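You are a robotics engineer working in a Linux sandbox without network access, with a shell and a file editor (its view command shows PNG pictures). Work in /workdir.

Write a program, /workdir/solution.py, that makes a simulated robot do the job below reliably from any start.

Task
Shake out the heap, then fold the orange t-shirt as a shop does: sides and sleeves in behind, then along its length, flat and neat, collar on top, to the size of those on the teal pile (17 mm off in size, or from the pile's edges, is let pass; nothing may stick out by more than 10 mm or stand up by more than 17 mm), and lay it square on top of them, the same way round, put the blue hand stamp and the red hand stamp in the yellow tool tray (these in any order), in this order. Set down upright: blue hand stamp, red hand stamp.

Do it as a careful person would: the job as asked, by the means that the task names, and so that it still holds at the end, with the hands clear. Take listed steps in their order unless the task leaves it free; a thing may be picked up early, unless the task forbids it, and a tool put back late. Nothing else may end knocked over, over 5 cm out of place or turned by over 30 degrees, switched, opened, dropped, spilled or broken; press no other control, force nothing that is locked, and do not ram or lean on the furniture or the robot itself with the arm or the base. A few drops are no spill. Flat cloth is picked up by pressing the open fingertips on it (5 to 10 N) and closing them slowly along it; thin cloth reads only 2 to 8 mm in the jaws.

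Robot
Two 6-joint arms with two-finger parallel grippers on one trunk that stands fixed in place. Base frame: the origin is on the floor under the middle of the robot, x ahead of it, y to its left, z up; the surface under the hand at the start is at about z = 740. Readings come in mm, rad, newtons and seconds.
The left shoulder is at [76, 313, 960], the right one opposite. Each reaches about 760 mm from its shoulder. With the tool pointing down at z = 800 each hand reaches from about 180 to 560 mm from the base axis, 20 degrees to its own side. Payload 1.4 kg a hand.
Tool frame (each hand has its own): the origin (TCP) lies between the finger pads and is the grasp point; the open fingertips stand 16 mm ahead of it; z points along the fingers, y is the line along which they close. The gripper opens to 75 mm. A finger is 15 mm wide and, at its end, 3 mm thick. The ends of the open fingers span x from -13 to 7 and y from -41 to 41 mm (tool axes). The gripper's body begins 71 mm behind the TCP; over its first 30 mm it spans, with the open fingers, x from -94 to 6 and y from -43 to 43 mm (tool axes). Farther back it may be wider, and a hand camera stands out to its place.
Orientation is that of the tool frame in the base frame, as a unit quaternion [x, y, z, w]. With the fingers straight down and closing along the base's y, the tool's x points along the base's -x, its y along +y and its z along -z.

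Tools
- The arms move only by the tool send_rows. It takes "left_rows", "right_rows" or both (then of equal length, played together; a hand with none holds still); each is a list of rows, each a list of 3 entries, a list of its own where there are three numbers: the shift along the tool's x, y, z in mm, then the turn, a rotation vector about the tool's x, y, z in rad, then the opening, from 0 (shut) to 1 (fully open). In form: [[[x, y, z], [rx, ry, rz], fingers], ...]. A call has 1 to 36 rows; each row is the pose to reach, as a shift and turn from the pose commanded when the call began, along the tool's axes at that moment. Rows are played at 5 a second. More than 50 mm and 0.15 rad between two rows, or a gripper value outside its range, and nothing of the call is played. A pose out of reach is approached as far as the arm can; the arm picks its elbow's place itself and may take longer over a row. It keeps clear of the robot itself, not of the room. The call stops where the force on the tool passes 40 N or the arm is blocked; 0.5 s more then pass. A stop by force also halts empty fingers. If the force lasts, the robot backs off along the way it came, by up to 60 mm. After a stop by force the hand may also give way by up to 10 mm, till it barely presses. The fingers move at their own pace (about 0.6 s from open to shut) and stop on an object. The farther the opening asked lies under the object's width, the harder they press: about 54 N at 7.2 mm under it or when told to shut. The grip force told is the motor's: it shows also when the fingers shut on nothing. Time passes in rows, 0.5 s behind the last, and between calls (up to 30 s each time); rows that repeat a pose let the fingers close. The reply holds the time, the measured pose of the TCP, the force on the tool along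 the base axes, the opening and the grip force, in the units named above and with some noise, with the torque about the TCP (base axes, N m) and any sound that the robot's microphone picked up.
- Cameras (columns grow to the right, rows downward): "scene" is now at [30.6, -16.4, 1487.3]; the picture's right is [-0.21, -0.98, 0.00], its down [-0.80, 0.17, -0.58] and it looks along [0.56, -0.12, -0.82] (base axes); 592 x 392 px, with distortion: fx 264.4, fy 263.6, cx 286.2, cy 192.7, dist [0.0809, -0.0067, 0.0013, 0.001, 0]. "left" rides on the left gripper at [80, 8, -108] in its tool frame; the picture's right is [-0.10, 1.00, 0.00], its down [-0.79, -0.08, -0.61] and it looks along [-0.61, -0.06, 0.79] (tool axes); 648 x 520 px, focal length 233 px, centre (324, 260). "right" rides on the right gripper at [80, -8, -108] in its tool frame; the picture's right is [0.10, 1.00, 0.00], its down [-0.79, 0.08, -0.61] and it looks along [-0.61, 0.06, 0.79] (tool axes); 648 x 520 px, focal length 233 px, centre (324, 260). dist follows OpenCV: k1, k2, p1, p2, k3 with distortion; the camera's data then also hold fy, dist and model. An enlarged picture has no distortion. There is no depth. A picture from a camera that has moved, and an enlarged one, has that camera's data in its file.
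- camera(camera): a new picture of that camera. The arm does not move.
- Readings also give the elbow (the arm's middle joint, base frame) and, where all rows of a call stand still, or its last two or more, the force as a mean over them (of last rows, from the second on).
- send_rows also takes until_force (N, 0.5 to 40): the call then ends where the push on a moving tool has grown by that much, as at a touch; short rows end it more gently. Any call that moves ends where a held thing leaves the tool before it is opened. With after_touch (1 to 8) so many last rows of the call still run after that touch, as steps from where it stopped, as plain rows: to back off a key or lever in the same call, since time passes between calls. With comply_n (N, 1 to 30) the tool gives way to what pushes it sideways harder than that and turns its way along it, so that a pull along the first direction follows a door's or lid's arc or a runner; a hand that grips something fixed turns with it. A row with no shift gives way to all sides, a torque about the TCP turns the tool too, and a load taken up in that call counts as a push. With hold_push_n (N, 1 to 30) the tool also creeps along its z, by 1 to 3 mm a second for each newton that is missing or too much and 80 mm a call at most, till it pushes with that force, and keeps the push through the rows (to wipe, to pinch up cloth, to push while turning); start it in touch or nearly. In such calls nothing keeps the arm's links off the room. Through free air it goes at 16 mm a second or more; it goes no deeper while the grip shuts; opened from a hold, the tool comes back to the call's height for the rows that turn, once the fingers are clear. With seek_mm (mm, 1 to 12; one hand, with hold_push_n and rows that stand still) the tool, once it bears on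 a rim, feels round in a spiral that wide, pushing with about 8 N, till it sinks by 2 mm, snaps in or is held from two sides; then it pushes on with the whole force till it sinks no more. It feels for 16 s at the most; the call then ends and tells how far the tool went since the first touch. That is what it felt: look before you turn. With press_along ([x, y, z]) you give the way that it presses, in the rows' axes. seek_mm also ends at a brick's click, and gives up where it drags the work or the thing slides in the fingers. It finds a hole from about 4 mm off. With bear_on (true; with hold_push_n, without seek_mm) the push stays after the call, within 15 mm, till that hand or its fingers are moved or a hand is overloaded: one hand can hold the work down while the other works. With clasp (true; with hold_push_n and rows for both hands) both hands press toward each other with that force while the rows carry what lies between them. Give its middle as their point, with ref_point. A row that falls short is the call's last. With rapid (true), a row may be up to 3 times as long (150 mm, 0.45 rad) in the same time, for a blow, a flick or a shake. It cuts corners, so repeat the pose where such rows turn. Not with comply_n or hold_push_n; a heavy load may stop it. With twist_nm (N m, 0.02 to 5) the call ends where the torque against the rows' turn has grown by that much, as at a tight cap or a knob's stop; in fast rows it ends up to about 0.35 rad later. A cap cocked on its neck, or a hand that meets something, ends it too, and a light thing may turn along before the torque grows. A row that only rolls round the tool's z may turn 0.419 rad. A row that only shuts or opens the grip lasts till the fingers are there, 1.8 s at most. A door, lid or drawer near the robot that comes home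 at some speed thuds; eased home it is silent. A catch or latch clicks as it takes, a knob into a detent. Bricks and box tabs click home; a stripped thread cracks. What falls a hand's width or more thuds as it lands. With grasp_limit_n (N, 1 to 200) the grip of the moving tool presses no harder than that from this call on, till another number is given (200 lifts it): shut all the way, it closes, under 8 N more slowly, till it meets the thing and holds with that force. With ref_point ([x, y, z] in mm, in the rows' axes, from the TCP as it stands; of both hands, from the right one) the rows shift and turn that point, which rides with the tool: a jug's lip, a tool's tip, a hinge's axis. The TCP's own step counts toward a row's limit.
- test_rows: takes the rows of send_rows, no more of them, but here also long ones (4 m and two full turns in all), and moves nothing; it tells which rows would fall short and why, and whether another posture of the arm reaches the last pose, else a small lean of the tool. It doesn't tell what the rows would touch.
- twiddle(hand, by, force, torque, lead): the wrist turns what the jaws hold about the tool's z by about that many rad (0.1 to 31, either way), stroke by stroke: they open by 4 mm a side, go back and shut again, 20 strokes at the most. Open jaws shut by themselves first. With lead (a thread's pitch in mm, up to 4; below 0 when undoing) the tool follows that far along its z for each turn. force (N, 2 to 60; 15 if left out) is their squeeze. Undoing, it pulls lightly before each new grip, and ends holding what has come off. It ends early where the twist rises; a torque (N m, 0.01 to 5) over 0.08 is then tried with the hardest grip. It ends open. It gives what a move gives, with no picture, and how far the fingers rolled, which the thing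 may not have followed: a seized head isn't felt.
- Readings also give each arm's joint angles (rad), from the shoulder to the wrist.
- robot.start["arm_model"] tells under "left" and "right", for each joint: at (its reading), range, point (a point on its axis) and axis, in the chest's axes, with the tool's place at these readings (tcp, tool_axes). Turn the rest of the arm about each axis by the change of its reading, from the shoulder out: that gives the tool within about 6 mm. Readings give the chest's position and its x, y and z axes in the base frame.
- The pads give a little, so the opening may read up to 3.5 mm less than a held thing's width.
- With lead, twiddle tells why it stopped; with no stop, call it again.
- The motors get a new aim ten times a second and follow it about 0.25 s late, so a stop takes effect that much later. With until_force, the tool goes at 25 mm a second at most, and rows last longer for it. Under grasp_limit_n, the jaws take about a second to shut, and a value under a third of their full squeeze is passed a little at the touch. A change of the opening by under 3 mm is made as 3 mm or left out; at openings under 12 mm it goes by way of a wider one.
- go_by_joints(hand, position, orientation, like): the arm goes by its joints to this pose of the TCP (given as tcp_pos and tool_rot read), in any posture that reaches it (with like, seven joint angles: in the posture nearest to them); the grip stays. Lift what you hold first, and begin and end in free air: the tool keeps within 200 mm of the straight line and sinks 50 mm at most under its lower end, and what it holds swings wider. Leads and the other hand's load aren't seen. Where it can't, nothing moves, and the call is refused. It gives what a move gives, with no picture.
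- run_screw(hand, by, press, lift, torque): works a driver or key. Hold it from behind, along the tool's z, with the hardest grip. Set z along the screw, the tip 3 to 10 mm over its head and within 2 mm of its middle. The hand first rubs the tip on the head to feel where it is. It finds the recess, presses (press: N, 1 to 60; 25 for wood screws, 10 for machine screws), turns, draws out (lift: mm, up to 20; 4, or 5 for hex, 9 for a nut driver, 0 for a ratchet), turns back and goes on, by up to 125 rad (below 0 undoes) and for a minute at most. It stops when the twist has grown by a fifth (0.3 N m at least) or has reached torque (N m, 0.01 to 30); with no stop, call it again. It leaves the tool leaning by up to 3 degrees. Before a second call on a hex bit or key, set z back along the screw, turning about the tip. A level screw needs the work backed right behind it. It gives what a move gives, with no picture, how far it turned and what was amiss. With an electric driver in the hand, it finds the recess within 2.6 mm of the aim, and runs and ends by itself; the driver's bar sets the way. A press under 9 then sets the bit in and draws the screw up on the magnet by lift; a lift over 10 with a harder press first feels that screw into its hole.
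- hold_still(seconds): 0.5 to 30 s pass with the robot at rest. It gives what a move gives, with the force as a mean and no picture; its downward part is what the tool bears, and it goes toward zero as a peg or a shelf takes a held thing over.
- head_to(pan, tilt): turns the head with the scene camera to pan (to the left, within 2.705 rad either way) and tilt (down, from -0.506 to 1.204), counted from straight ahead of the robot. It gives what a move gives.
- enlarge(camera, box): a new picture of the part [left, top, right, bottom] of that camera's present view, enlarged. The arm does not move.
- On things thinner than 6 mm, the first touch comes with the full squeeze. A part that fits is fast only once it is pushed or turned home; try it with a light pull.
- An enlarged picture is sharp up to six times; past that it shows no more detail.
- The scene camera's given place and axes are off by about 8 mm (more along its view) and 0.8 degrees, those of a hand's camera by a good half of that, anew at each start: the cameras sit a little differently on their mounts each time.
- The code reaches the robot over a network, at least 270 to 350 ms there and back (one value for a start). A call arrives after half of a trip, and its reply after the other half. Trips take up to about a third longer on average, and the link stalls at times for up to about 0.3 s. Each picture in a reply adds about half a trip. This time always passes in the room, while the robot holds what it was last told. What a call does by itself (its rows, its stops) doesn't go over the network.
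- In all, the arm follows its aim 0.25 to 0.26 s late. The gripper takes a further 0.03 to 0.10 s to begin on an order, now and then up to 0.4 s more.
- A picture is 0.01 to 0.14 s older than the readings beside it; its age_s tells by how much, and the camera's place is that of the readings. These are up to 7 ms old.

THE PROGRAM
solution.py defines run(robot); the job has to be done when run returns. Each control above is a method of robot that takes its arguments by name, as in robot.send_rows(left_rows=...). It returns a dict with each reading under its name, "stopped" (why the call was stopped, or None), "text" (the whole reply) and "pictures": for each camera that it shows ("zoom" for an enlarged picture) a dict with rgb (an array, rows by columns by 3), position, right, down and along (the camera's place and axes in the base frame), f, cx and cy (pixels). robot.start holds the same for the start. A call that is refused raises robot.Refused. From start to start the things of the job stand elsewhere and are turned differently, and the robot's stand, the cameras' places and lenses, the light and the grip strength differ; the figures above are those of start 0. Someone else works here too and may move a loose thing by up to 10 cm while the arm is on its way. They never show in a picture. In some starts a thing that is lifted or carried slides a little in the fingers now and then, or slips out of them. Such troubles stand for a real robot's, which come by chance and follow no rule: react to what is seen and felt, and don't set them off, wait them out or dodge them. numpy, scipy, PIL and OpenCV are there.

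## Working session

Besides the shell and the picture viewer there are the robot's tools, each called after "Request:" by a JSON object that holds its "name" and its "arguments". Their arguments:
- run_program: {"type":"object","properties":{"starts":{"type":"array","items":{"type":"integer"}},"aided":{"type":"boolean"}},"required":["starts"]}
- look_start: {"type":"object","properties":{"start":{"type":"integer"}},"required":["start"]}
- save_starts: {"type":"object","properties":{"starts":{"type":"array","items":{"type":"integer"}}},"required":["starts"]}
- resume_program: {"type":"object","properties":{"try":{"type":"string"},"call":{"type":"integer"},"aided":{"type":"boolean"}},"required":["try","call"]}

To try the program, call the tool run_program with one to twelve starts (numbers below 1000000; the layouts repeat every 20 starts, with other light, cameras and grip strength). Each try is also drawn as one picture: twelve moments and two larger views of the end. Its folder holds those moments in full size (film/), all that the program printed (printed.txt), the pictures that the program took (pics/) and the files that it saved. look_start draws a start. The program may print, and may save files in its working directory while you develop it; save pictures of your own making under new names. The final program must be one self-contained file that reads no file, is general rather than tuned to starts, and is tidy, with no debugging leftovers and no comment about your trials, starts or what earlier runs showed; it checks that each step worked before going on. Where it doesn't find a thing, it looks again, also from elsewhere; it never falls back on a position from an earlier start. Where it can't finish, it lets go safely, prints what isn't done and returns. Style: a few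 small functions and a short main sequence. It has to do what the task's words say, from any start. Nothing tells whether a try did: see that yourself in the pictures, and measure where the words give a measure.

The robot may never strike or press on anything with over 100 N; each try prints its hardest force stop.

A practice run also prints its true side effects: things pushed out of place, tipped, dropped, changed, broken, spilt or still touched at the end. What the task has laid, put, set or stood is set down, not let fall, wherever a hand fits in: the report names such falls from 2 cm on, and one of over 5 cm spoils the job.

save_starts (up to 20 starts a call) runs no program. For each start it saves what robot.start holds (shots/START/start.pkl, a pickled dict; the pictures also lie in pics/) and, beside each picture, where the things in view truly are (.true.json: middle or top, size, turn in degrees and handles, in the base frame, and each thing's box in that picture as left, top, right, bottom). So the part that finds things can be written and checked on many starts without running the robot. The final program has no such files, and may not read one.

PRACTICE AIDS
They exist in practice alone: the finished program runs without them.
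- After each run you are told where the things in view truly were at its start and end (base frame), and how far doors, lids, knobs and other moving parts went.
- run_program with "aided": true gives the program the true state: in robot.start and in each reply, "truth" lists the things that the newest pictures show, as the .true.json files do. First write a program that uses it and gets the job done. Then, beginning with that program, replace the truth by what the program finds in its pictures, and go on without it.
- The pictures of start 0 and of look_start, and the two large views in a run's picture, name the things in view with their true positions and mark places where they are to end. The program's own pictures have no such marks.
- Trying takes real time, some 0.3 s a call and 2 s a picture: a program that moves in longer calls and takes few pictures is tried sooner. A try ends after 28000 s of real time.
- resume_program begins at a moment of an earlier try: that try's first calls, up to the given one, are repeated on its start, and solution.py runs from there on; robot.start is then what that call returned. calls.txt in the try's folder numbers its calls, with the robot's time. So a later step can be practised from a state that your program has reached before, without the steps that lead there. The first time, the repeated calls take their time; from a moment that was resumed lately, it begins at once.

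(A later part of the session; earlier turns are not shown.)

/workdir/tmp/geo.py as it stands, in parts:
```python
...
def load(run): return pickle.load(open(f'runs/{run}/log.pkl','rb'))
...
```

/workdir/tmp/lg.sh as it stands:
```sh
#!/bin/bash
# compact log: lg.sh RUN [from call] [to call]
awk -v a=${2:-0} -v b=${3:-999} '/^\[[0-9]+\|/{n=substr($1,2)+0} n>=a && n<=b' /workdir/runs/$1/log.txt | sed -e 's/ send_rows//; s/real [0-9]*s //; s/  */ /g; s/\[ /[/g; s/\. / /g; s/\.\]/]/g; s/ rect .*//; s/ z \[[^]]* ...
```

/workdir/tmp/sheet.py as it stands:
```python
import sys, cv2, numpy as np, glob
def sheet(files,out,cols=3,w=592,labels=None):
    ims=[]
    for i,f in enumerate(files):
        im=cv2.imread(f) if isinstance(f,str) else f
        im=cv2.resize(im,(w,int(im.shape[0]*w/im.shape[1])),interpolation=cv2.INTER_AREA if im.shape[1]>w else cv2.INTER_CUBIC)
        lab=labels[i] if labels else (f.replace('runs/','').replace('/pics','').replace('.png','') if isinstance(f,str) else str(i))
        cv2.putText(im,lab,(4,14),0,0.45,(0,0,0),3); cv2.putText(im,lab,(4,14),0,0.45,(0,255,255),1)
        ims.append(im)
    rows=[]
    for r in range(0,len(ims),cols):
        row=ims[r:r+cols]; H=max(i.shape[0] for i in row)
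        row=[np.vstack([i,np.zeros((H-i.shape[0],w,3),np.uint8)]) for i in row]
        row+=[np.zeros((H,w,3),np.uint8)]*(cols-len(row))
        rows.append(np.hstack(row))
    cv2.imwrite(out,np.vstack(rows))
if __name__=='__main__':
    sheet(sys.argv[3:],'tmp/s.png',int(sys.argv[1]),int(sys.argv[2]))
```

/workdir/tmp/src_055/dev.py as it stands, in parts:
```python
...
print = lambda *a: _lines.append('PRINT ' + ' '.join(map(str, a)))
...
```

View /workdir/tmp/s.png

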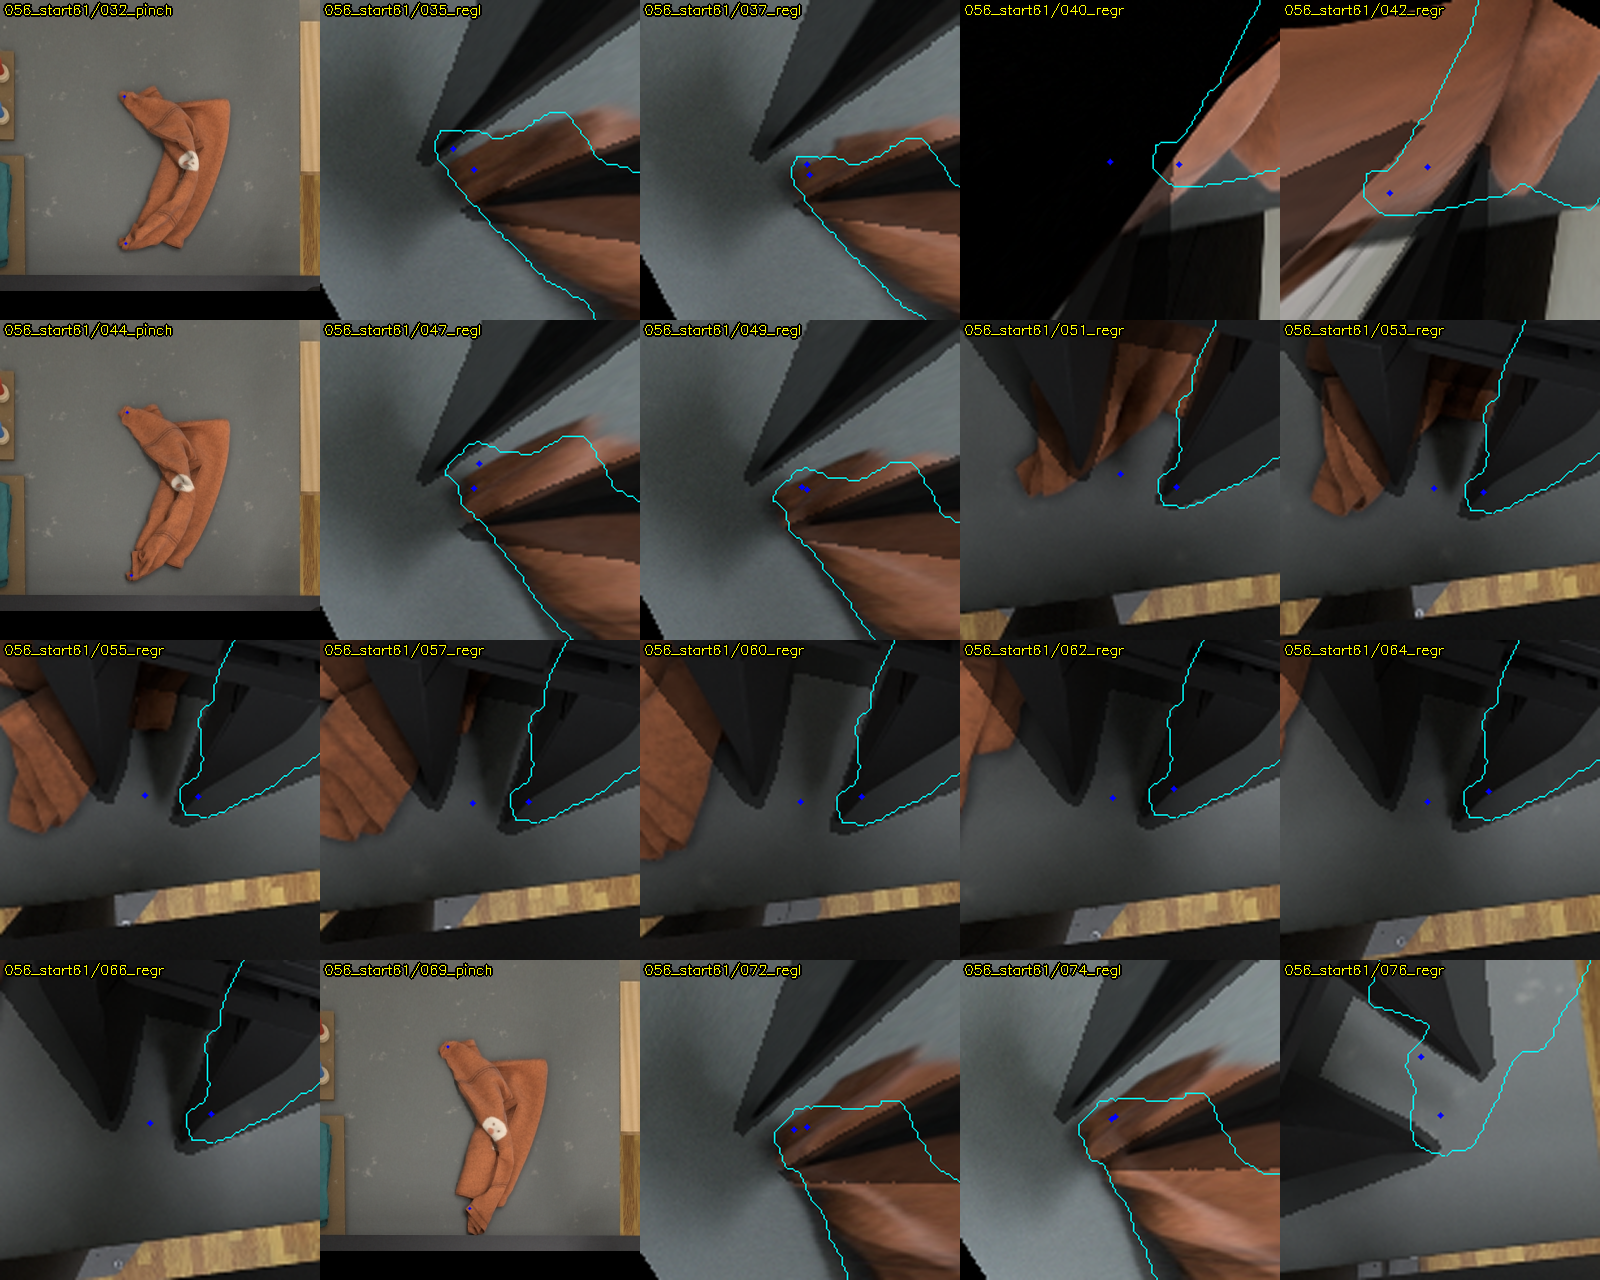

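```bash
cd /workdir; python3 - <<'E'
import pickle,cv2,sys,numpy as np
sys.path.insert(0,'tmp'); from sheet import sheet
ims=[];lab=[]
for run,idx in (('056_start61',(40,42)),('056_start62',None),('056_start64',None)):
    L=pickle.load(open(f'runs/{run}/log.pkl','rb'))
    if idx is None:
        import glob,os
        idx=[int(os.path.basename(f)[:3]) for f in sorted(glob.glob(f'runs/{run}/0[3-5]*regr.png'))][:3]
    for i in idx:
        p=L[i][1]['pictures']['right']; ims.append(p['rgb'][...,::-1].copy()); lab.append(f"{run} {i} cam {np.round(p['position'])}")
sheet(ims,'tmp/s.png',4,400,lab)
E
bash tmp/lg.sh 056_start62 30 50 400; bash tmp/lg.sh 056_start64 30 58 400
```

```text
[30|17] t=66.4  | l goal [295 0 760] err [0.6 -1.1 0.8] F [0.6 -1.2 0.5] gap 2.0 | r goal [585 -0 760] err [1.6 -4.3 8.9] F [-3.3 -2.1 1.4] gap 2.0
[31|18] t=72.2  | l goal [310 540 965] err [1.3 -1.2 -1.1] F [-0.3 -0.3 -0.4] gap 75.1 | r goal [305 -400 965] err [-1.2 -2.1 -1.7] F [1.7 -0.9 1.1] gap 75.1 | truth [[571,-193,742],[317,-50,741],[247,-9,741],[585,-6,747]] neck [418.0,-147.0,767.0] open 0.33 top 813.00
[33|19] t=79.0  | l goal [594 -3 771] err [2 -2.4 13 ] F [0.6 0.3 1.3] gap 38.0 | r goal [265 -10 773] err [3.4 3.1 5.8] F [1.1 0.2 0.9] gap 38.0
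[34|20] t=82.5  | l goal [578 6 709] err [9.1 -6.2 34.2] F [-1.9 1.5 11.5] gap 37.7 | register left [1.5 0 ] differ 0.059 offset [-12 2.5 -2.5] hand off spot [-8.7 3.4]
[36|21] t=86.8  | l goal [583 4 709] err [9.6 -7.3 36.7] F [-2 2.3 10.9] gap 37.7 | register left [-1.5 -4.5] differ 0.075 offset [-10.5 2.5 -2.6] hand off spot [0.2 4 ]
[38|22] t=90.9  | l goal [599 -0 745] err [-3 -0.7 2.2] F [-6.4 2.9 0.9] gap 3.2 | pinched left miss [0.2 -2.7] z 747.55 gap 3.20 offset [-11.6 -0.6 -2.6] view 0.37 knack 0
[39|23] t=93.4  | r goal [256 -18 734] err [4.4 4.4 13.2] F [1 -3.4 9.8] gap 38.0 | register right [-36 -36] differ 0.461 offset [-15 3 0.6] hand off spot [31.5 32.8] |PRINT Mishap in pinch: the cloth is not where it was seen
[41|24] t=100.5  | l goal [310 540 965] err [3 -2 -1.8] F [-0.9 -1.7 -0.4] gap 75.1 | r goal [305 -400 965] err [-0.5 1.9 -2.1] F [-1.8 0.2 -1 ] gap 75.1 | truth [[573,-190,742],[317,-51,741],[244,-10,741],[595,-5,746]] neck [420.0,-144.0,767.0] open 0.34 top 811.00
[43|25] t=107.4  | l goal [603 -1 772] err [1 -1.3 12.4] F [0.7 0.1 2 ] gap 38.0 | r goal [262 -11 773] err [2.9 0.1 4.9] F [-0.3 0.4 0.8] gap 38.0
[44|26] t=110.9  | l goal [587 8 708] err [9.7 -6 35 ] F [-3.6 2.3 11.4] gap 37.7 | register left [-3 1.5] differ 0.110 offset [-11.6 -0.6 -2.7] hand off spot [-3 1.1]
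[46|27] t=114.1  | l goal [605 -1 746] err [-2.1 -1.3 3.2] F [-5.3 3.4 1.8] gap 2.6 | pinched left miss [3 -1.1] z 748.77 gap 2.60 offset [-14.6 0.9 -2.7] view 0.36 knack 0
[47|28] t=116.5  | r goal [254 -15 734] err [5.2 3.9 13.5] F [1.3 -2 9.5] gap 38.0 | register right [-3 7.5] differ 0.531 offset [-15 3 1.2] hand off spot [0.3 -7.8] |PRINT Mishap in pinch: the cloth is not where it was seen
[49|29] t=123.4  | l goal [310 540 965] err [1.6 -1.8 -1.8] F [-2.4 -3 -1.9] gap 74.5 | r goal [305 -400 965] err [-1 2.6 -1.2] F [-1.9 1.6 -2.5] gap 75.1 | truth [[576,-184,742],[315,-52,741],[243,-11,741],[607,-4,750]] neck [422.0,-142.0,767.0] open 0.35 top 808.00

[30|17] t=56.5  | l goal [270 75 770] err [2.4 0.4 -2.5] F [2 -1.8 -1.1] gap 1.6 | r goal [270 -385 770] err [-0.6 0.2 1.6] F [0.2 -0.5 -0.3] gap 1.6 | truth [[562,-295,742],[552,22,747],[246,87,773],[277,-375,759]] neck [294.0,-127.0,742.0] open 0.74 top 792.00 | hem score 1.000 [558.5 -12 ] [572 -300] | lettering (np.float64(118.5),np.float64(75.0))
[32|18] t=64.7  | l goal [295 0 760] err [0.2 -1.3 -1.8] F [0.6 -0.8 -0.2] gap 1.6 | r goal [585 -0 760] err [-2.4 -4.2 2 ] F [-5.3 -3.5 -0.2] gap 1.6
[33|19] t=70.4  | l goal [310 540 965] err [1.7 -3.5 -1.6] F [-2.2 -2.4 -1.5] gap 74.9 | r goal [305 -400 965] err [3.8 -0.1 1.5] F [2.8 -0.2 0.5] gap 74.9 | truth [[582,-167,742],[319,-47,741],[249,-3,741],[593,-5,743]] neck [418.0,-153.0,765.0] open 0.33 top 812.00
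[35|20] t=76.5  | l goal [584 5 772] err [4.1 -1.3 14.6] F [0.6 1.1 0.9] gap 37.8 | r goal [258 -14 773] err [2.1 0.9 4.3] F [0.2 0.6 1.6] gap 37.8
[36|21] t=80.0  | l goal [567 13 711] err [13.1 -5.1 38.9] F [-3.2 2.1 12.5] gap 37.4 | register left [6 16.5] differ 0.013 offset [-9.9 -8.1 3.8] hand off spot [-10.8 -13.5]
[38|22] t=84.6  | l goal [569 7 711] err [8.7 -6.4 35.2] F [-2.7 2 11.1] gap 37.4 | register left [-6 -6] differ 0.060 offset [-3.9 8.4 4 ] hand off spot [-0.5 2 ]
[40|23] t=88.1  | l goal [587 4 746] err [2.3 2 1.8] F [-6.4 3.3 -0.1] gap 2.0 | pinched left miss [2.3 -0.2] z 747.40 gap 2.00 offset [-8.1 4.2 4 ] view 0.40 knack 0
[41|24] t=90.8  | r goal [248 -24 731] err [5.4 6 15.1] F [-3 -10 19.8] gap 37.4 | register right [1.5 30 ] differ 0.196 offset [-4.5 16.5 -0.4] hand off spot [-5.2 -33.8]
[43|25] t=94.3  | r goal [251 -27 731] err [5.4 5.9 16.1] F [-2.2 -8.4 16.1] gap 37.8 | register right [-36 13.5] differ 0.139 offset [-3 46.5 0.2] hand off spot [35 -20.3]
[45|26] t=97.8  | r goal [257 -24 731] err [5.3 4.9 15.4] F [-1.2 -8.6 15.7] gap 37.4 | register right [33 36] differ 0.130 offset [-28.2 56 0.1] hand off spot [-28.3 -40.3]
[47|27] t=100.2 ['stopped in row 4 (right hand): the force on the tool passed its limit at 40 N (the readings are from after the stop); the commanded pose is now the measured one'] | r goal [245 -36 747] err [-9.1 -3.6 -0.7] F [0.3 0 0 ] gap 16.8
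[48|28] t=102.6  | r goal [245 -36 747] err [-9 -3.9 -2.2] F [-3.9 -3.4 4.4] gap 0.0 | pinched right miss [15.1 25.9] z 744.47 gap 0.00 offset [-8.4 77.5 0.1] view 0.28 knack 0
[49|29] t=105.5  | r goal [262 -18 771] err [0.6 0.4 2.5] F [-0.4 -0.9 0.8] gap 37.8
[50|30] t=108.3  | r goal [254 -27 730] err [5 6.2 15.4] F [-1.9 -5.9 11.7] gap 37.8 | register right [28.5 18 ] differ 0.144 offset [-8.4 77.5 0.8] hand off spot [-32.1 -20.7]
[52|31] t=111.8  | r goal [251 -28 730] err [4.9 6.4 14.5] F [-1.4 -5.2 10.3] gap 37.8 | register right [24 -16.5] differ 0.230 offset [20.1 95.5 0.7] hand off spot [-30.5 12.6]
[54|32] t=115.4  | r goal [253 -23 730] err [5.8 5.8 14.9] F [-0.7 -3.8 8.1] gap 37.8 | register right [-36 7.5] differ 0.191 offset [36.9 84 1 ] hand off spot [32.3 -6.6]
[56|33] t=118.8  | r goal [282 -19 745] err [-3 -0.4 2.2] F [-1.7 -1.8 -0.2] gap 0.0 | pinched right miss [-17.9 3.6] z 746.97 gap 0.00 offset [15.3 88.5 1 ] view 0.28 knack 1 |PRINT Mishap in pinch: the right hand did not get hold of the cloth
[57|34] t=124.5  | l goal [310 540 965] err [1 -1.6 0.6] F [-0.2 -1.5 -0.8] gap 74.9 | r goal [305 -400 965] err [-1.2 2.4 0.2] F [-2 0.4 -1.8] gap 74.9 | truth [[582,-168,742],[318,-47,741],[247,-5,741],[599,-5,743]] neck [418.0,-152.0,767.0] open 0.35 top 807.00
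```

View /workdir/tmp/s.png

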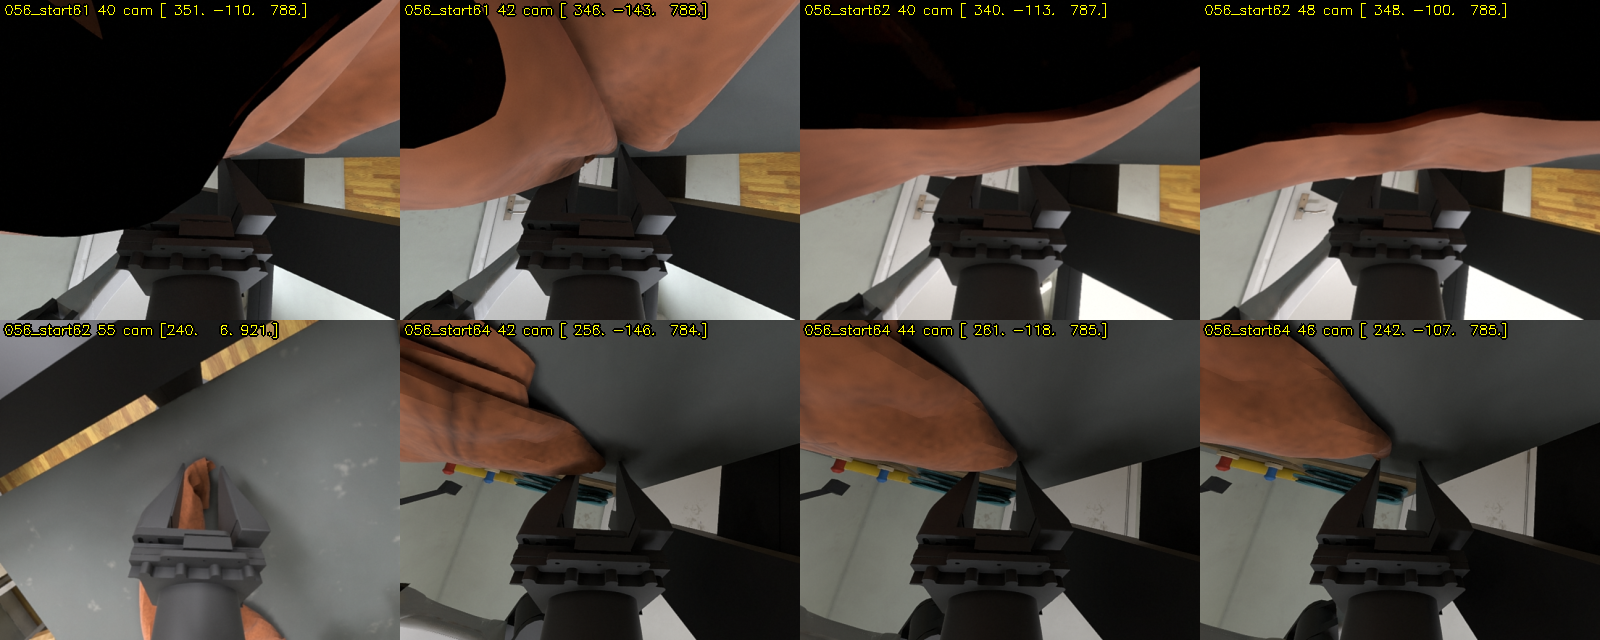

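```bash
cd /workdir; bash tmp/lg.sh 056_start65 104 119 400;echo; echo; bash tmp/lg.sh 056_start66 62 67 500; bash tmp/lg.sh 056_start66 141 158 400; d=runs/056_start65; e=runs/056_start66; python3 tmp/sheet.py 5 320 $(ls $d/07[0-9]_flat.png $d/1[01]*.png | head -10) $(ls $e/1[45]*.png | head -10)
```

```text
[104|65] t=238.3  | r goal [311 -7 755] err [1.2 2.9 2.8] F [-1.1 -2.5 1 ] gap 2.3 | turned right [363 -267.4] to [311.4 -6.9] miss [1.2 2.9 2.8]
[105|66] t=243.0  | r goal [305 -400 965] err [-1.1 -1.2 -3.6] F [-0.2 0.3 -0.7] gap 74.8 | corner right [406.8 -121.6] 420.58 | truth [[665,6,756],[662,-107,757],[327,-13,768],[331,3,756]] neck [258.0,-57.0,743.0] open 0.52 top 784.00
[108|67] t=248.3  | r goal [645 -115 773] err [-0 3.2 13.4] F [0.8 0.7 1.1] gap 37.7
[109|68] t=251.8  | r goal [629 -122 710] err [13.4 7.7 44.7] F [-4.6 -1.3 13.9] gap 37.5 | register right [36 -36] differ 0.204 offset [21.3 -5.2 6.9] hand off spot [-38.7 35.8]
[111|69] t=256.3  | r goal [624 -115 710] err [14.9 1.8 38 ] F [-5 -1.2 9.2] gap 37.5 | register right [22.5 36 ] differ 0.083 offset [57.3 -41.2 7.1] hand off spot [-28.7 -34.7]
[113|70] t=260.8  | r goal [626 -121 710] err [14.1 2.7 40.2] F [-2.9 -1.2 7.9] gap 37.5 | register right [30 36] differ 0.054 offset [73 -16.1 9.5] hand off spot [-35.2 -39.8]
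[115|71] t=263.8  | r goal [624 -138 747] err [3.1 -0.6 8.4] F [-1 -0.5 -0.4] gap 0.0 | pinched right miss [23.2 25.4] z 755.75 gap 0.00 offset [91 5.5 9.5] view 0.36 knack 0
[116|72] t=266.7  | r goal [644 -109 772] err [-0 0.1 15.8] F [-4.2 -1 0.6] gap 38.0
[117|73] t=270.4  | r goal [627 -114 704] err [16 5.4 44.3] F [-6.9 -0.9 6.1] gap 38.0
[118|74] t=272.9  | r goal [644 -109 746] err [0.3 -2.9 0.1] F [-6.2 -2.2 0.9] gap 0.0 | pinched right miss [1.2 0.2] z 745.59 gap 0.00 offset [91 5.5 12.4] view 0.07 knack 1 |PRINT Mishap in pinch: the right hand did not get hold of the cloth
[119|75] t=277.6  | r goal [305 -400 965] err [5.3 0.4 -0.3] F [3.1 -0.9 0.6] gap 75.0 |PRINT Starting the shirt again: the cloth lies out of reach



[62|38] t=143.6  | l goal [340 81 1250] err [3.7 3.1 -4.2] F [-0.9 1.2 -4.4] gap 2.0 | r goal [340 -159 1250] err [2.6 -5 -1.7] F [0.2 0.2 -1.9] gap 2.5
[63|39] t=145.1  | l goal [340 96 1250] err [2.8 -0.4 -3.9] F [0.5 0.2 -1.7] gap 2.0 | r goal [340 -174 1250] err [2.9 0.6 -2.4] F [1.9 1.2 3.4] gap 2.5
[64|40] t=146.3  | l goal [340 111 1250] err [2.2 -2.1 -0.9] F [-0.1 -0.5 -0.4] gap 2.0 | r goal [340 -189 1250] err [1.2 1.8 -2.6] F [0.1 1.5 1.8] gap 2.5
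[65|41] t=149.3  | l goal [340 111 1250] err [-5.7 -5.3 5 ] F [-0.9 -0.2 -1.9] gap 2.0 | r goal [340 -189 1250] err [-3.6 2.1 -8.1] F [-1 0.8 -2.5] gap 2.5
[66|42] t=153.1 ['stopped in row 14 (right hand): the force on the tool passed its limit at 40 N (the readings are from after the stop); the commanded pose is now the measured one'] | l goal [643 133 758] err [-25.8 -9.2 40.5] F [3.8 -1.1 -0.5] gap 2.0 | r goal [671 -166 758] err [-25.3 9.7 52.4] F [-3.1 -1.2 -0.1] gap 2.5 |PRINT Starting the shirt again: a move was stopped in row 14 (right hand): the force on the tool passed its limit at 40 N (the readings are from after the stop); the commande
[67|43] t=157.8  | l goal [310 540 965] err [-2 -0.7 7.4] F [0 0.4 -0.8] gap 75.0 | r goal [305 -400 965] err [5.8 -2.5 12.3] F [0.9 0.5 0.7] gap 75.0 | truth [[668,137,744],[635,-178,747],[309,-236,743],[355,203,746]] neck [231.0,0.0,743.0] open 0.97 top 764.00 | catch up right [5.8 -2.5 12.3]

[141|89] t=326.8  | r goal [305 -400 965] err [2.7 -3.1 0.6] F [-1.1 -0.3 -1.4] gap 74.5 | corner right [376.2 -114.4] 417.74 | truth [[659,-20,764],[665,-121,754],[362,-17,759],[346,-43,751]] neck [255.0,-27.0,744.0] open 0.51 top 774.00 | strip [236.5 -29.8] -0.02  | [[-86 -89 -90 -91 -90 -90 -89 -89 -88 -88 -90 -90 -90 -91 -92 -92 -90 -90] | [90 92 91 90 90 88 88 87 88 88 86 88 91 92 92 93 95 9
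[146|90] t=334.5  | l goal [277 41 770] err [2.3 -2.5 11.6] F [-0.4 -0.1 1.3] gap 65.8 | r goal [274 -103 773] err [15.6 -2.5 5.5] F [0.5 -0.6 1.3] gap 65.5
[147|91] t=336.8  | l goal [272 47 736] err [3.5 -3.7 11.1] F [0 -0.3 1.6] gap 65.8 | register left [0 18] differ 0.024 offset [17.2 -4.3 3.7] hand off spot [-2.2 -15.8]
[149|92] t=340.0  | l goal [273 42 736] err [4 -1.2 9.3] F [-0.1 -0.5 0.9] gap 65.8 | register left [0 4.5] differ 0.025 offset [17.2 13.7 5.7] hand off spot [0.1 -5.2]
[151|93] t=344.3  | l goal [277 35 744] err [-2.4 3.5 -0.1] F [-0.3 0 -0.5] gap 0.0 | pinched left miss [-0.1 3.8] z 743.44 gap 0.00 offset [17.2 16.8 5.7] view 0.47 knack 1
[152|94] t=346.8  | l goal [283 41 776] err [-0.1 0.2 3.7] F [0.8 -0.5 -1 ] gap 65.8
[153|95] t=349.1  | l goal [280 45 742] err [3.6 -3.6 10.2] F [0.2 -0.2 0.2] gap 65.8 | register left [3 6] differ 0.017 offset [17.2 16.8 7.8] hand off spot [-2.9 -5.7]
[155|96] t=352.2  | l goal [279 44 742] err [2.6 -3.7 10.6] F [-0.1 -1.3 0.6] gap 65.8 | register left [3 4.5] differ 0.012 offset [20.2 22.8 10.4] hand off spot [-4.6 -5.7]
[157|97] t=356.5  | l goal [281 36 750] err [-2 2 0.2] F [0.7 -1 -2 ] gap 0.0 | pinched left miss [3.7 4.3] z 750.33 gap 0.00 offset [22.4 25.9 10.4] view 0.46 knack 2 |PRINT Mishap in pinch: the left hand did not get hold of the cloth
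[158|98] t=362.6  | l goal [310 540 965] err [-0.5 -1.6 8.7] F [-0.5 -1.4 -1 ] gap 75.0 | r goal [305 -400 965] err [2.7 -1.1 5.1] F [-2.4 1 -1.5] gap 74.5 | truth [[659,-20,764],[665,-121,754],[363,-17,759],[346,-43,751]] neck [255.0,-27.0,744.0] open 0.51 top 774.00
```

View /workdir/tmp/s.png

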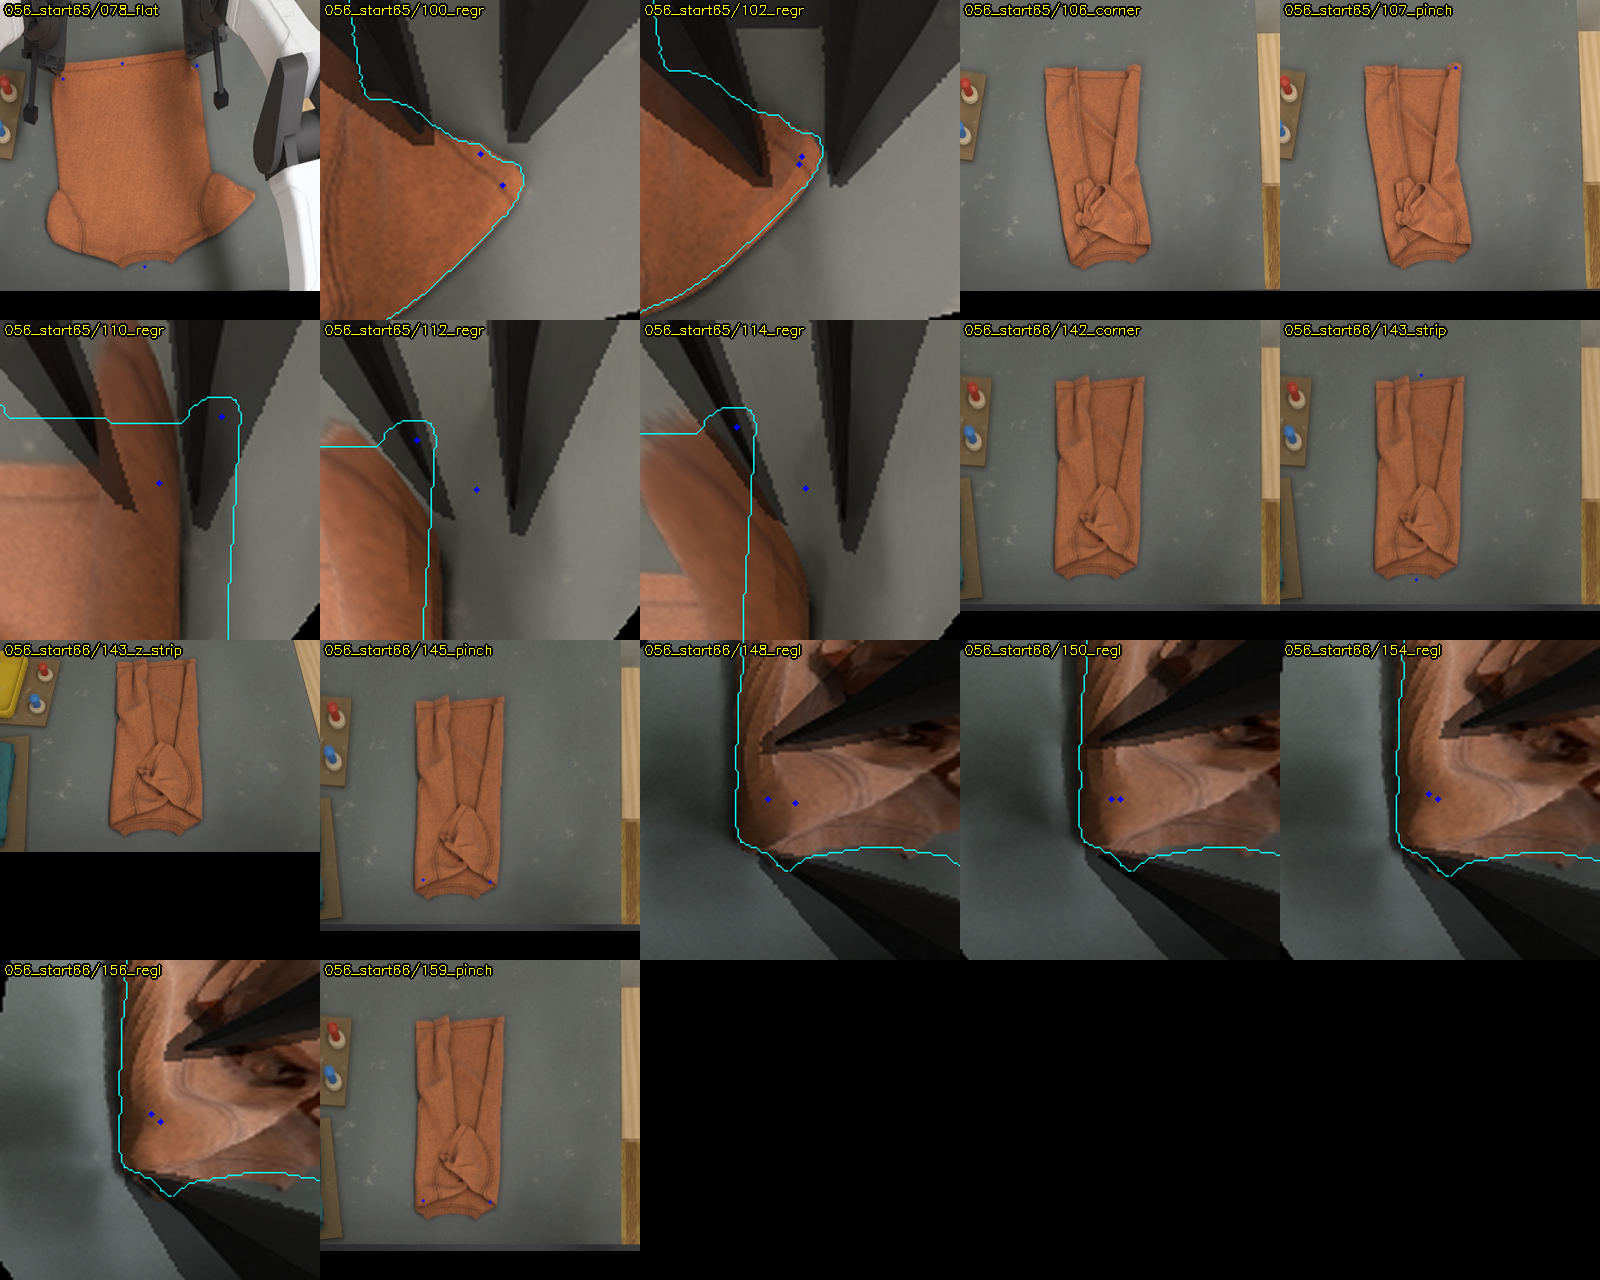

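```bash
cd /workdir; for r in 75 79; do grep -E "lettering|hem score|stitch|flat " runs/056_start$r/log.txt | sed 's/  */ /g; s/np.float64//g' | cut -c1-150 | tr '\n' ';'; echo; done; bash tmp/lg.sh 056_start75 88 101 330; echo; bash tmp/lg.sh 056_start79 90 108 330;  d=runs/056_start75; e=runs/056_start79; python3 tmp/sheet.py 6 265 $(ls $d/0*.png | grep -E "pinch|laid|flat" | tail -n +2| head -9) $(ls $e/0*.png | grep -E "pinch|laid|flat" | tail -n +2 | head -9) $(ls $e/1[3-9]*.png $e/2*.png | grep -E "pinch|laid|flat" | tail -6)
```

```text
 hem score 1.000 [507.5 64.5] [ 492.5 -235.5]; lettering ((132.0), (49.5)); hem score 1.000 [540.5 -30. ] [ 501.5 -324. ]; stitch [-9. -9.]; hem score 1.000 [539. -36.] [ 501.5 -319.5]; flat [ 245.1 -141.5] 0.28 lane [ 240.7 -113.1] 0.23 width 321.73 length 459.52 sleeves 204.98 -201.50 area 145199.25 white 3327.75; hem score 1.000 [555.5 -4.5] [ 510.5 -300. ]; stitch [ -9. -10.]; hem score 1.000 [554. -13.5] [ 513.5 -292.5]; flat [ 252. -116.5] 0.25 lane [ 240.8 -113.1] 0.23 width 326.88 length 469.20 sleeves 219.38 -215.57 area 152268.75 white 0.00;
 hem score 1.000 [501.5 108. ] [ 498.5 -186. ]; lettering ((130.5), (45.0)); hem score 1.000 [533. 79.5] [ 528.5 -216. ]; stitch [-9. -9.]; hem score 1.000 [533. 81.] [ 518. -214.5]; flat [241.2 -78.6] 0.18 lane [249.8 -54.9] 0.09 width 320.52 length 439.72 sleeves 210.00 -221.87 area 142650.00 white 3555.00; hem score 0.777 [398. 96.] [ 527. -154.5]; hem score 1.000 [570.5 84. ] [ 575. -214.5]; lettering 0; stitch [-8. -9.]; hem score 1.000 [570.5 87. ] [ 575. -214.5]; flat [244.3 -97.7] 0.24 lane [249.9 -54.8] 0.09 width 319.61 length 444.47 sleeves 246.60 -202.15 area 144893.25 white 3426.75;

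[88|54] t=204.6  | l goal [295 0 760] err [1.4 -0.5 -0.4] F [0.1 -0.7 0.7] gap 3.2 | r goal [585 -0 760] err [-0.8 -3.6 6.6] F [-5.8 -3.8 0.2] gap 2.9
[89|55] t=210.4  | l goal [310 540 965] err [2 -2.8 -0.1] F [-2.6 -3.2 -1.9] gap 75.1 | r goal [305 -400 965] err [1.9 -1.7 -0.2] F [0.1 -0.5 0.5] gap 74.8 | truth [[572,-238,742],[365,-20,741],[282,-22,753],[613,1,743]] neck [435.0,-120.0,772.0] open 0.36 top 792.00
[91|56] t=216.1  | l goal [621 4 772] err [1.2 -1.6 11.1] F [0.5 0.3 0.8] gap 38.0 | r goal [292 2 771] err [0.8 2.8 5.3] F [-0.3 -0.4 -0.3] gap 37.7
[92|57] t=219.8  | l goal [604 14 705] err [23.1 -11.7 41.9] F [0.7 0.5 6.2] gap 38.0 | register left [36 -27] differ 0.136 offset [6.3 -2.1 1.5] hand off spot [-29.9 24.5]
[94|58] t=224.4  | l goal [592 21 705] err [15.2 -5.2 39.7] F [-3.5 1.5 8.5] gap 38.0 | register left [-13.5 9 ] differ 0.106 offset [42.3 -29.1 0.8] hand off spot [-0.4 2.5]
[96|59] t=229.1  | l goal [605 11 705] err [15.4 -4.4 40.4] F [-4.4 2.8 8.5] gap 38.0 | register left [-3 3] differ 0.094 offset [32.8 -22.8 0.7] hand off spot [2.3 -1.2]
[98|60] t=232.2  | l goal [623 1 746] err [6.9 8.2 1.9] F [-0.2 2 1.8] gap 0.0 | pinched left miss [-1.1 -0 ] z 747.83 gap 0.00 offset [31 -21 0.7] view 0.28 knack 0
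[99|61] t=234.3  | l goal [616 1 770] err [-2.9 3.8 -13.4] F [2.8 -1.4 -0.8] gap 38.0
[100|62] t=237.0 ['left hand out of reach,approached as far as the arm can: row 9 (row 9: the arm would meet the other arm; short by 5.0 mm and 0.0 rad)'] | l goal [609 2 721] err [10.8 -3.7 26.2] F [-2.1 -0.4 1.3] gap 38.0
[101|63] t=238.0 ['left hand out of reach,approached as far as the arm can: row 1 (row 1: the arm would meet the other arm; short by 33.0 mm and 0.07 rad)'] | l goal [607 3 717] err [12.2 -4.5 30.8] F [-1.1 -0.1 0.9] gap 38.0 |PRINT Mishap in pinch: a place is out of the arm's reach


[90|56] t=198.8  | r goal [381 -259 744] err [2.1 2 1.4] F [-2.1 0.3 1.1] gap 2.9 | pinched right miss [2.4 -5 ] z 745.08 gap 2.90 offset [-6 -13.9 -1.8] view 0.83 knack 0
[91|57] t=206.4  | l goal [295 0 760] err [0.9 -0.6 1.4] F [0.3 -2.5 0 ] gap 2.9 | r goal [585 -0 760] err [-0.7 -2.8 2.5] F [-4 -2.6 0.3] gap 2.9
[92|58] t=212.1  | l goal [310 540 965] err [4 -1.3 -0.4] F [-1.5 -2.3 -1.3] gap 74.9 | r goal [305 -400 965] err [1.4 -0.8 -0.9] F [1.7 -0.4 0.2] gap 74.9 | truth [[557,-231,747],[337,-30,748],[288,-15,741],[591,-19,765]] neck [396.0,-155.0,749.0] open 0.35 top 792.00
[94|59] t=217.5  | l goal [606 3 770] err [7.4 -3.2 20.1] F [-0.6 0.5 0.9] gap 37.9 | r goal [273 -4 771] err [2.2 2.2 3.9] F [0.9 0.1 1.4] gap 37.9
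[95|60] t=218.9 ['stopped in row 3 (left hand): the force on the tool passed its limit at 40 N (the readings are from after the stop); the commanded pose is now the measured one'] | l goal [584 14 706] err [14.6 -5.7 51.1] F [2.2 0.1 1.5] gap 37.9 |PRINT Mishap in pinch: a move was stopped in row 3 (left hand): the force on the 
[96|61] t=223.9  | l goal [310 540 965] err [0.8 -1.7 2.4] F [-0.3 -0.9 -2 ] gap 74.9 | r goal [305 -400 965] err [-1.3 0.6 -1.8] F [1.3 -0.4 0 ] gap 74.9 | truth [[557,-231,747],[337,-30,748],[288,-15,741],[591,-19,765]] neck [396.0,-155.0,749.0] open 0.35 top 792.00
[98|62] t=229.4  | l goal [605 4 770] err [1.4 -1 16.8] F [0.9 0.1 0.5] gap 37.9 | r goal [272 -5 771] err [0.9 2.2 6 ] F [0.4 1 1.3] gap 37.9
[99|63] t=232.8  | l goal [589 12 706] err [14.1 -7.8 48.1] F [-3.8 2.4 13.5] gap 37.9 | register left [36 9] differ 0.153 offset [-22.1 -26.2 10 ] hand off spot [-38.2 -8.3]
[101|64] t=237.1  | l goal [584 10 706] err [17.5 -15.9 41.6] F [1.2 -0.3 8.5] gap 38.2 | register left [-18 1.5] differ 0.090 offset [13.9 -17.2 13.6] hand off spot [13.8 -11.2]
[103|65] t=241.5  | l goal [590 17 706] err [6.9 -6.8 35.3] F [-1.9 1 10.9] gap 37.9 | register left [28.5 15 ] differ 0.167 offset [1.3 -16.2 10.8] hand off spot [-37.5 -8.1]
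[105|66] t=244.6  | l goal [587 1 744] err [4.4 0.3 10.4] F [-5.8 3.5 0.4] gap 0.0 | pinched left miss [26.1 2.1] z 754.41 gap 0.00 offset [18.4 -7.2 10.8] view 0.36 knack 1
[106|67] t=246.8  | l goal [600 0 774] err [0.6 -0.1 9.1] F [-1.6 0.9 1.4] gap 37.9
[107|68] t=250.4  | l goal [584 8 709] err [14.2 -9.1 39 ] F [1.2 1.3 9 ] gap 37.7
[108|69] t=253.0  | l goal [600 0 748] err [-0 1.5 -0.7] F [3.8 -1.5 -1 ] gap 0.0 | pinched left miss [2.1 1.5] z 746.99 gap 0.00 offset [18.4 -7.2 11.5] view 0.24 knack 2 |PRINT Mishap in pinch: the left hand did not get hold of the cloth
```

View /workdir/tmp/s.png

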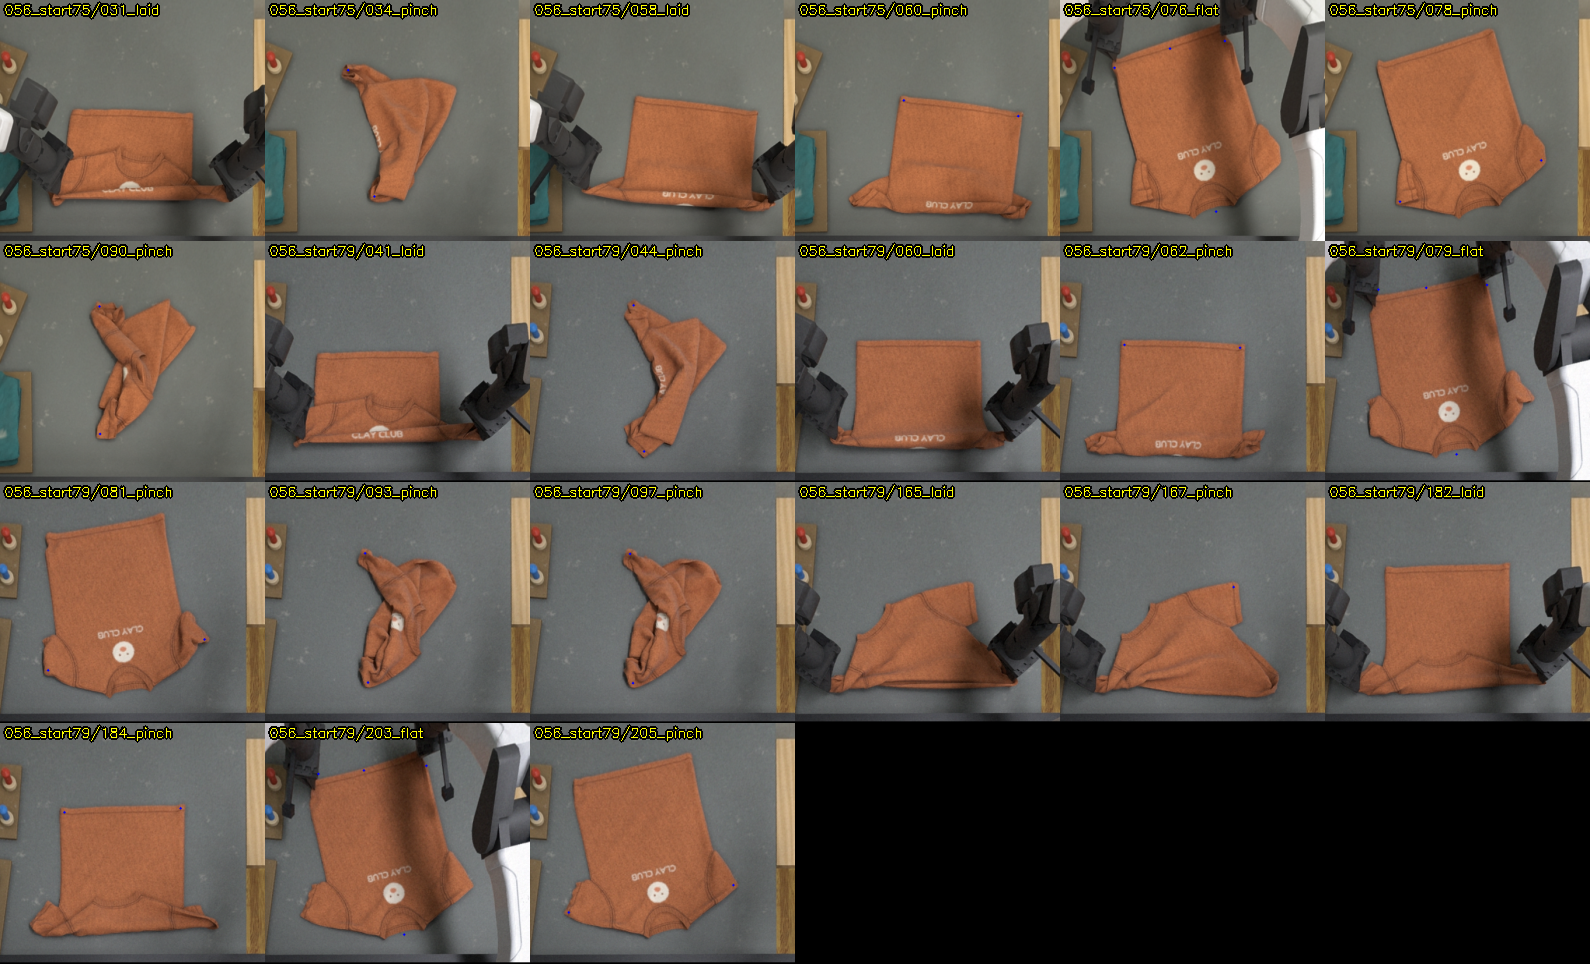

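```bash
cd /workdir; cat > tmp/offs.py <<'E'
import re,glob,numpy as np,sys
np.set_printoptions(precision=0,suppress=True,linewidth=200)
num=r'(-?\d+\.?\d*)'
rows=[]
for f in sorted(glob.glob('runs/05[456]_start*/log.txt')):
    goal={};rec={'left':[],'right':[]};regs={'left':[],'right':[]}
    for l in open(f):
        m=re.match(r' +([lr]) goal \[ *'+num+' +'+num+' +'+num,l)
        if m: goal[m[1]]=(float(m[2]),float(m[3]))
        m=re.match(r' +register (\w+) \[ *'+num+' +'+num+r' *\] differ '+num,l)
        if m: regs[m[1]].append((float(m[2]),float(m[3]),float(m[4])))
        m=re.match(r' +pinched (\w+) .*gap '+num+r' offset \[ *'+num+' +'+num+' +'+num+r' *\] view '+num,l)
        if m:
            h=m[1]
            if regs[h]: rec[h].append((*goal[h[0]],float(m[2]),float(m[3]),float(m[4]),float(m[5]),float(m[6]),regs[h][-1][2],len(regs[h])))
            regs[h]=[]
    for h,r in rec.items():
        r=np.array(r)
        if len(r)<4: continue
        good=r[(r[:,2]>1.2)&(r[:,6]>0.5)]
        if len(good)<2: continue
        med=np.median(good[:,3:6],0)
        for q in r: rows.append((h=='left',*q[:3],*(q[3:6]-med),*q[6:],*med))
R=np.array(rows)
for h in (1,0):
    print('left' if h else 'right')
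    Q=R[R[:,0]==h]
    print(' medians sd',Q[:,10:].std(0),'max',np.abs(Q[:,10:]).max(0),'mean',Q[:,10:].mean(0))
    for lo,hi in ((0.2,0.42),(0.42,0.55),(0.55,0.7),(0.7,1.1)):
        for ok in (1,0):
            S=Q[(Q[:,7]>=lo)&(Q[:,7]<hi)&((Q[:,3]>1.2)==ok)]
            if len(S): print(f' view {lo}-{hi} caught {ok} n={len(S)} median',np.median(S[:,4:7],0),'p90 |d|',np.percentile(np.abs(S[:,4:7]),90,axis=0),'max',np.abs(S[:,4:7]).max(0),'differ p50/p90',np.percentile(S[:,8],[50,90])*100,'presses %.1f'%S[:,9].mean())
E
python3 tmp/offs.py; python3 - <<'E'
import pickle
L=pickle.load(open('/workdir/runs/056_start66/log.pkl','rb'))
print([k for k in L[147][1]]); print(L[147][1]['text'])
E
```

```text
left
 medians sd [12.  9.  2.] max [30. 22.  6.] mean [ 2. -4.  0.]
 view 0.2-0.42 caught 1 n=47 median [-0. -3.  1.] p90 |d| [20. 16. 10.] max [29. 32. 15.] differ p50/p90 [ 9. 12.] presses 2.2
 view 0.2-0.42 caught 0 n=15 median [-1.  1. 12.] p90 |d| [23. 21. 14.] max [33. 25. 14.] differ p50/p90 [ 9. 11.] presses 2.2
 view 0.42-0.55 caught 1 n=40 median [ 3. -2.  2.] p90 |d| [11. 13. 10.] max [16. 16. 15.] differ p50/p90 [3. 6.] presses 2.2
 view 0.42-0.55 caught 0 n=12 median [ 9. 13.  7.] p90 |d| [15. 31. 11.] max [16. 35. 16.] differ p50/p90 [3. 6.] presses 2.2
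 view 0.55-0.7 caught 1 n=37 median [ 2.  0. -0.] p90 |d| [9. 4. 3.] max [25. 13.  4.] differ p50/p90 [3. 6.] presses 2.5
 view 0.55-0.7 caught 0 n=5 median [6. 1. 4.] p90 |d| [7. 3. 4.] max [8. 4. 4.] differ p50/p90 [3. 3.] presses 3.2
 view 0.7-1.1 caught 1 n=81 median [-2.  0.  0.] p90 |d| [9. 4. 4.] max [26. 15.  9.] differ p50/p90 [3. 5.] presses 2.3
 view 0.7-1.1 caught 0 n=6 median [0. 1. 2.] p90 |d| [6. 4. 6.] max [8. 4. 7.] differ p50/p90 [2. 3.] presses 2.5
right
 medians sd [11. 10.  1.] max [26. 21.  3.] mean [ 4.  2. -1.]
 view 0.2-0.42 caught 1 n=1 median [-17.  11.   7.] p90 |d| [17. 11.  7.] max [17. 11.  7.] differ p50/p90 [14. 14.] presses 3.0
 view 0.2-0.42 caught 0 n=6 median [ 27. -11.   8.] p90 |d| [60. 27. 12.] max [75. 29. 13.] differ p50/p90 [12. 19.] presses 3.0
 view 0.42-0.55 caught 1 n=28 median [-3. -6.  1.] p90 |d| [14. 13.  5.] max [18. 28.  9.] differ p50/p90 [4. 7.] presses 1.9
 view 0.42-0.55 caught 0 n=5 median [ -6. -15.   4.] p90 |d| [14. 23.  6.] max [16. 25.  7.] differ p50/p90 [ 3. 11.] presses 1.4
 view 0.55-0.7 caught 1 n=22 median [-2.  6.  1.] p90 |d| [19. 19.  6.] max [24. 27.  8.] differ p50/p90 [5. 7.] presses 2.6
 view 0.55-0.7 caught 0 n=1 median [15.  5.  3.] p90 |d| [15.  5.  3.] max [15.  5.  3.] differ p50/p90 [4. 4.] presses 2.0
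 view 0.7-1.1 caught 1 n=131 median [0. 0. 0.] p90 |d| [10. 10.  2.] max [29. 19.  4.] differ p50/p90 [3. 5.] presses 2.3
['stopped', 'text', 'time', 'left_tcp_pos', 'left_tool_rot', 'left_wrist_force', 'left_ft_torque', 'left_finger_gap', 'left_finger_force', 'left_joint angles', 'left_elbow', 'right_tcp_pos', 'right_tool_rot', 'right_wrist_force', 'right_ft_torque', 'right_finger_gap', 'right_finger_force', 'right_joint angles', 'right_elbow', "left joints allow a turn about the tool's z of", 'chest position', 'chest axes', 'head pan, tilt', 'stops so far', 'truth', 'pictures']
time: 336.8
left_tcp_pos: [292.2, 48.6, 760.3]
left_tool_rot: [0.687, 0.682, -0.174, 0.181]
left_wrist_force: [0.0, -0.3, 1.6]
left_ft_torque: [0.01, 0.02, -0.01]
left_finger_gap: 65.8
left_finger_force: 0.0
left_joint angles: [0.735, 0.447, 0.0, 2.293, 0.038, 1.206, -0.775]
left_elbow: [159.0, 210.2, 1198.0]
right_tcp_pos: [292.6, -119.2, 790.8]
right_tool_rot: [-0.674, 0.694, 0.123, 0.222]
right_wrist_force: [0.3, 0.0, 1.2]
right_ft_torque: [0.02, 0.01, -0.02]
right_finger_gap: 65.5
right_finger_force: 0.1
right_joint angles: [0.597, 0.166, 0.0, 2.536, 0.028, 1.257, -0.878]
right_elbow: [112.0, -263.8, 1219.9]
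left joints allow a turn about the tool's z of: [1.222, -2.967]
chest position: [0.1, 0.1, 959.9]
chest axes: [[1.0, 0.0, 0.0], [0.0, 1.0, 0.0], [0.0, 0.0, 1.0]]
head pan, tilt: [-0.002, 1.052]
stops so far: 1, the hardest at 40 N
```

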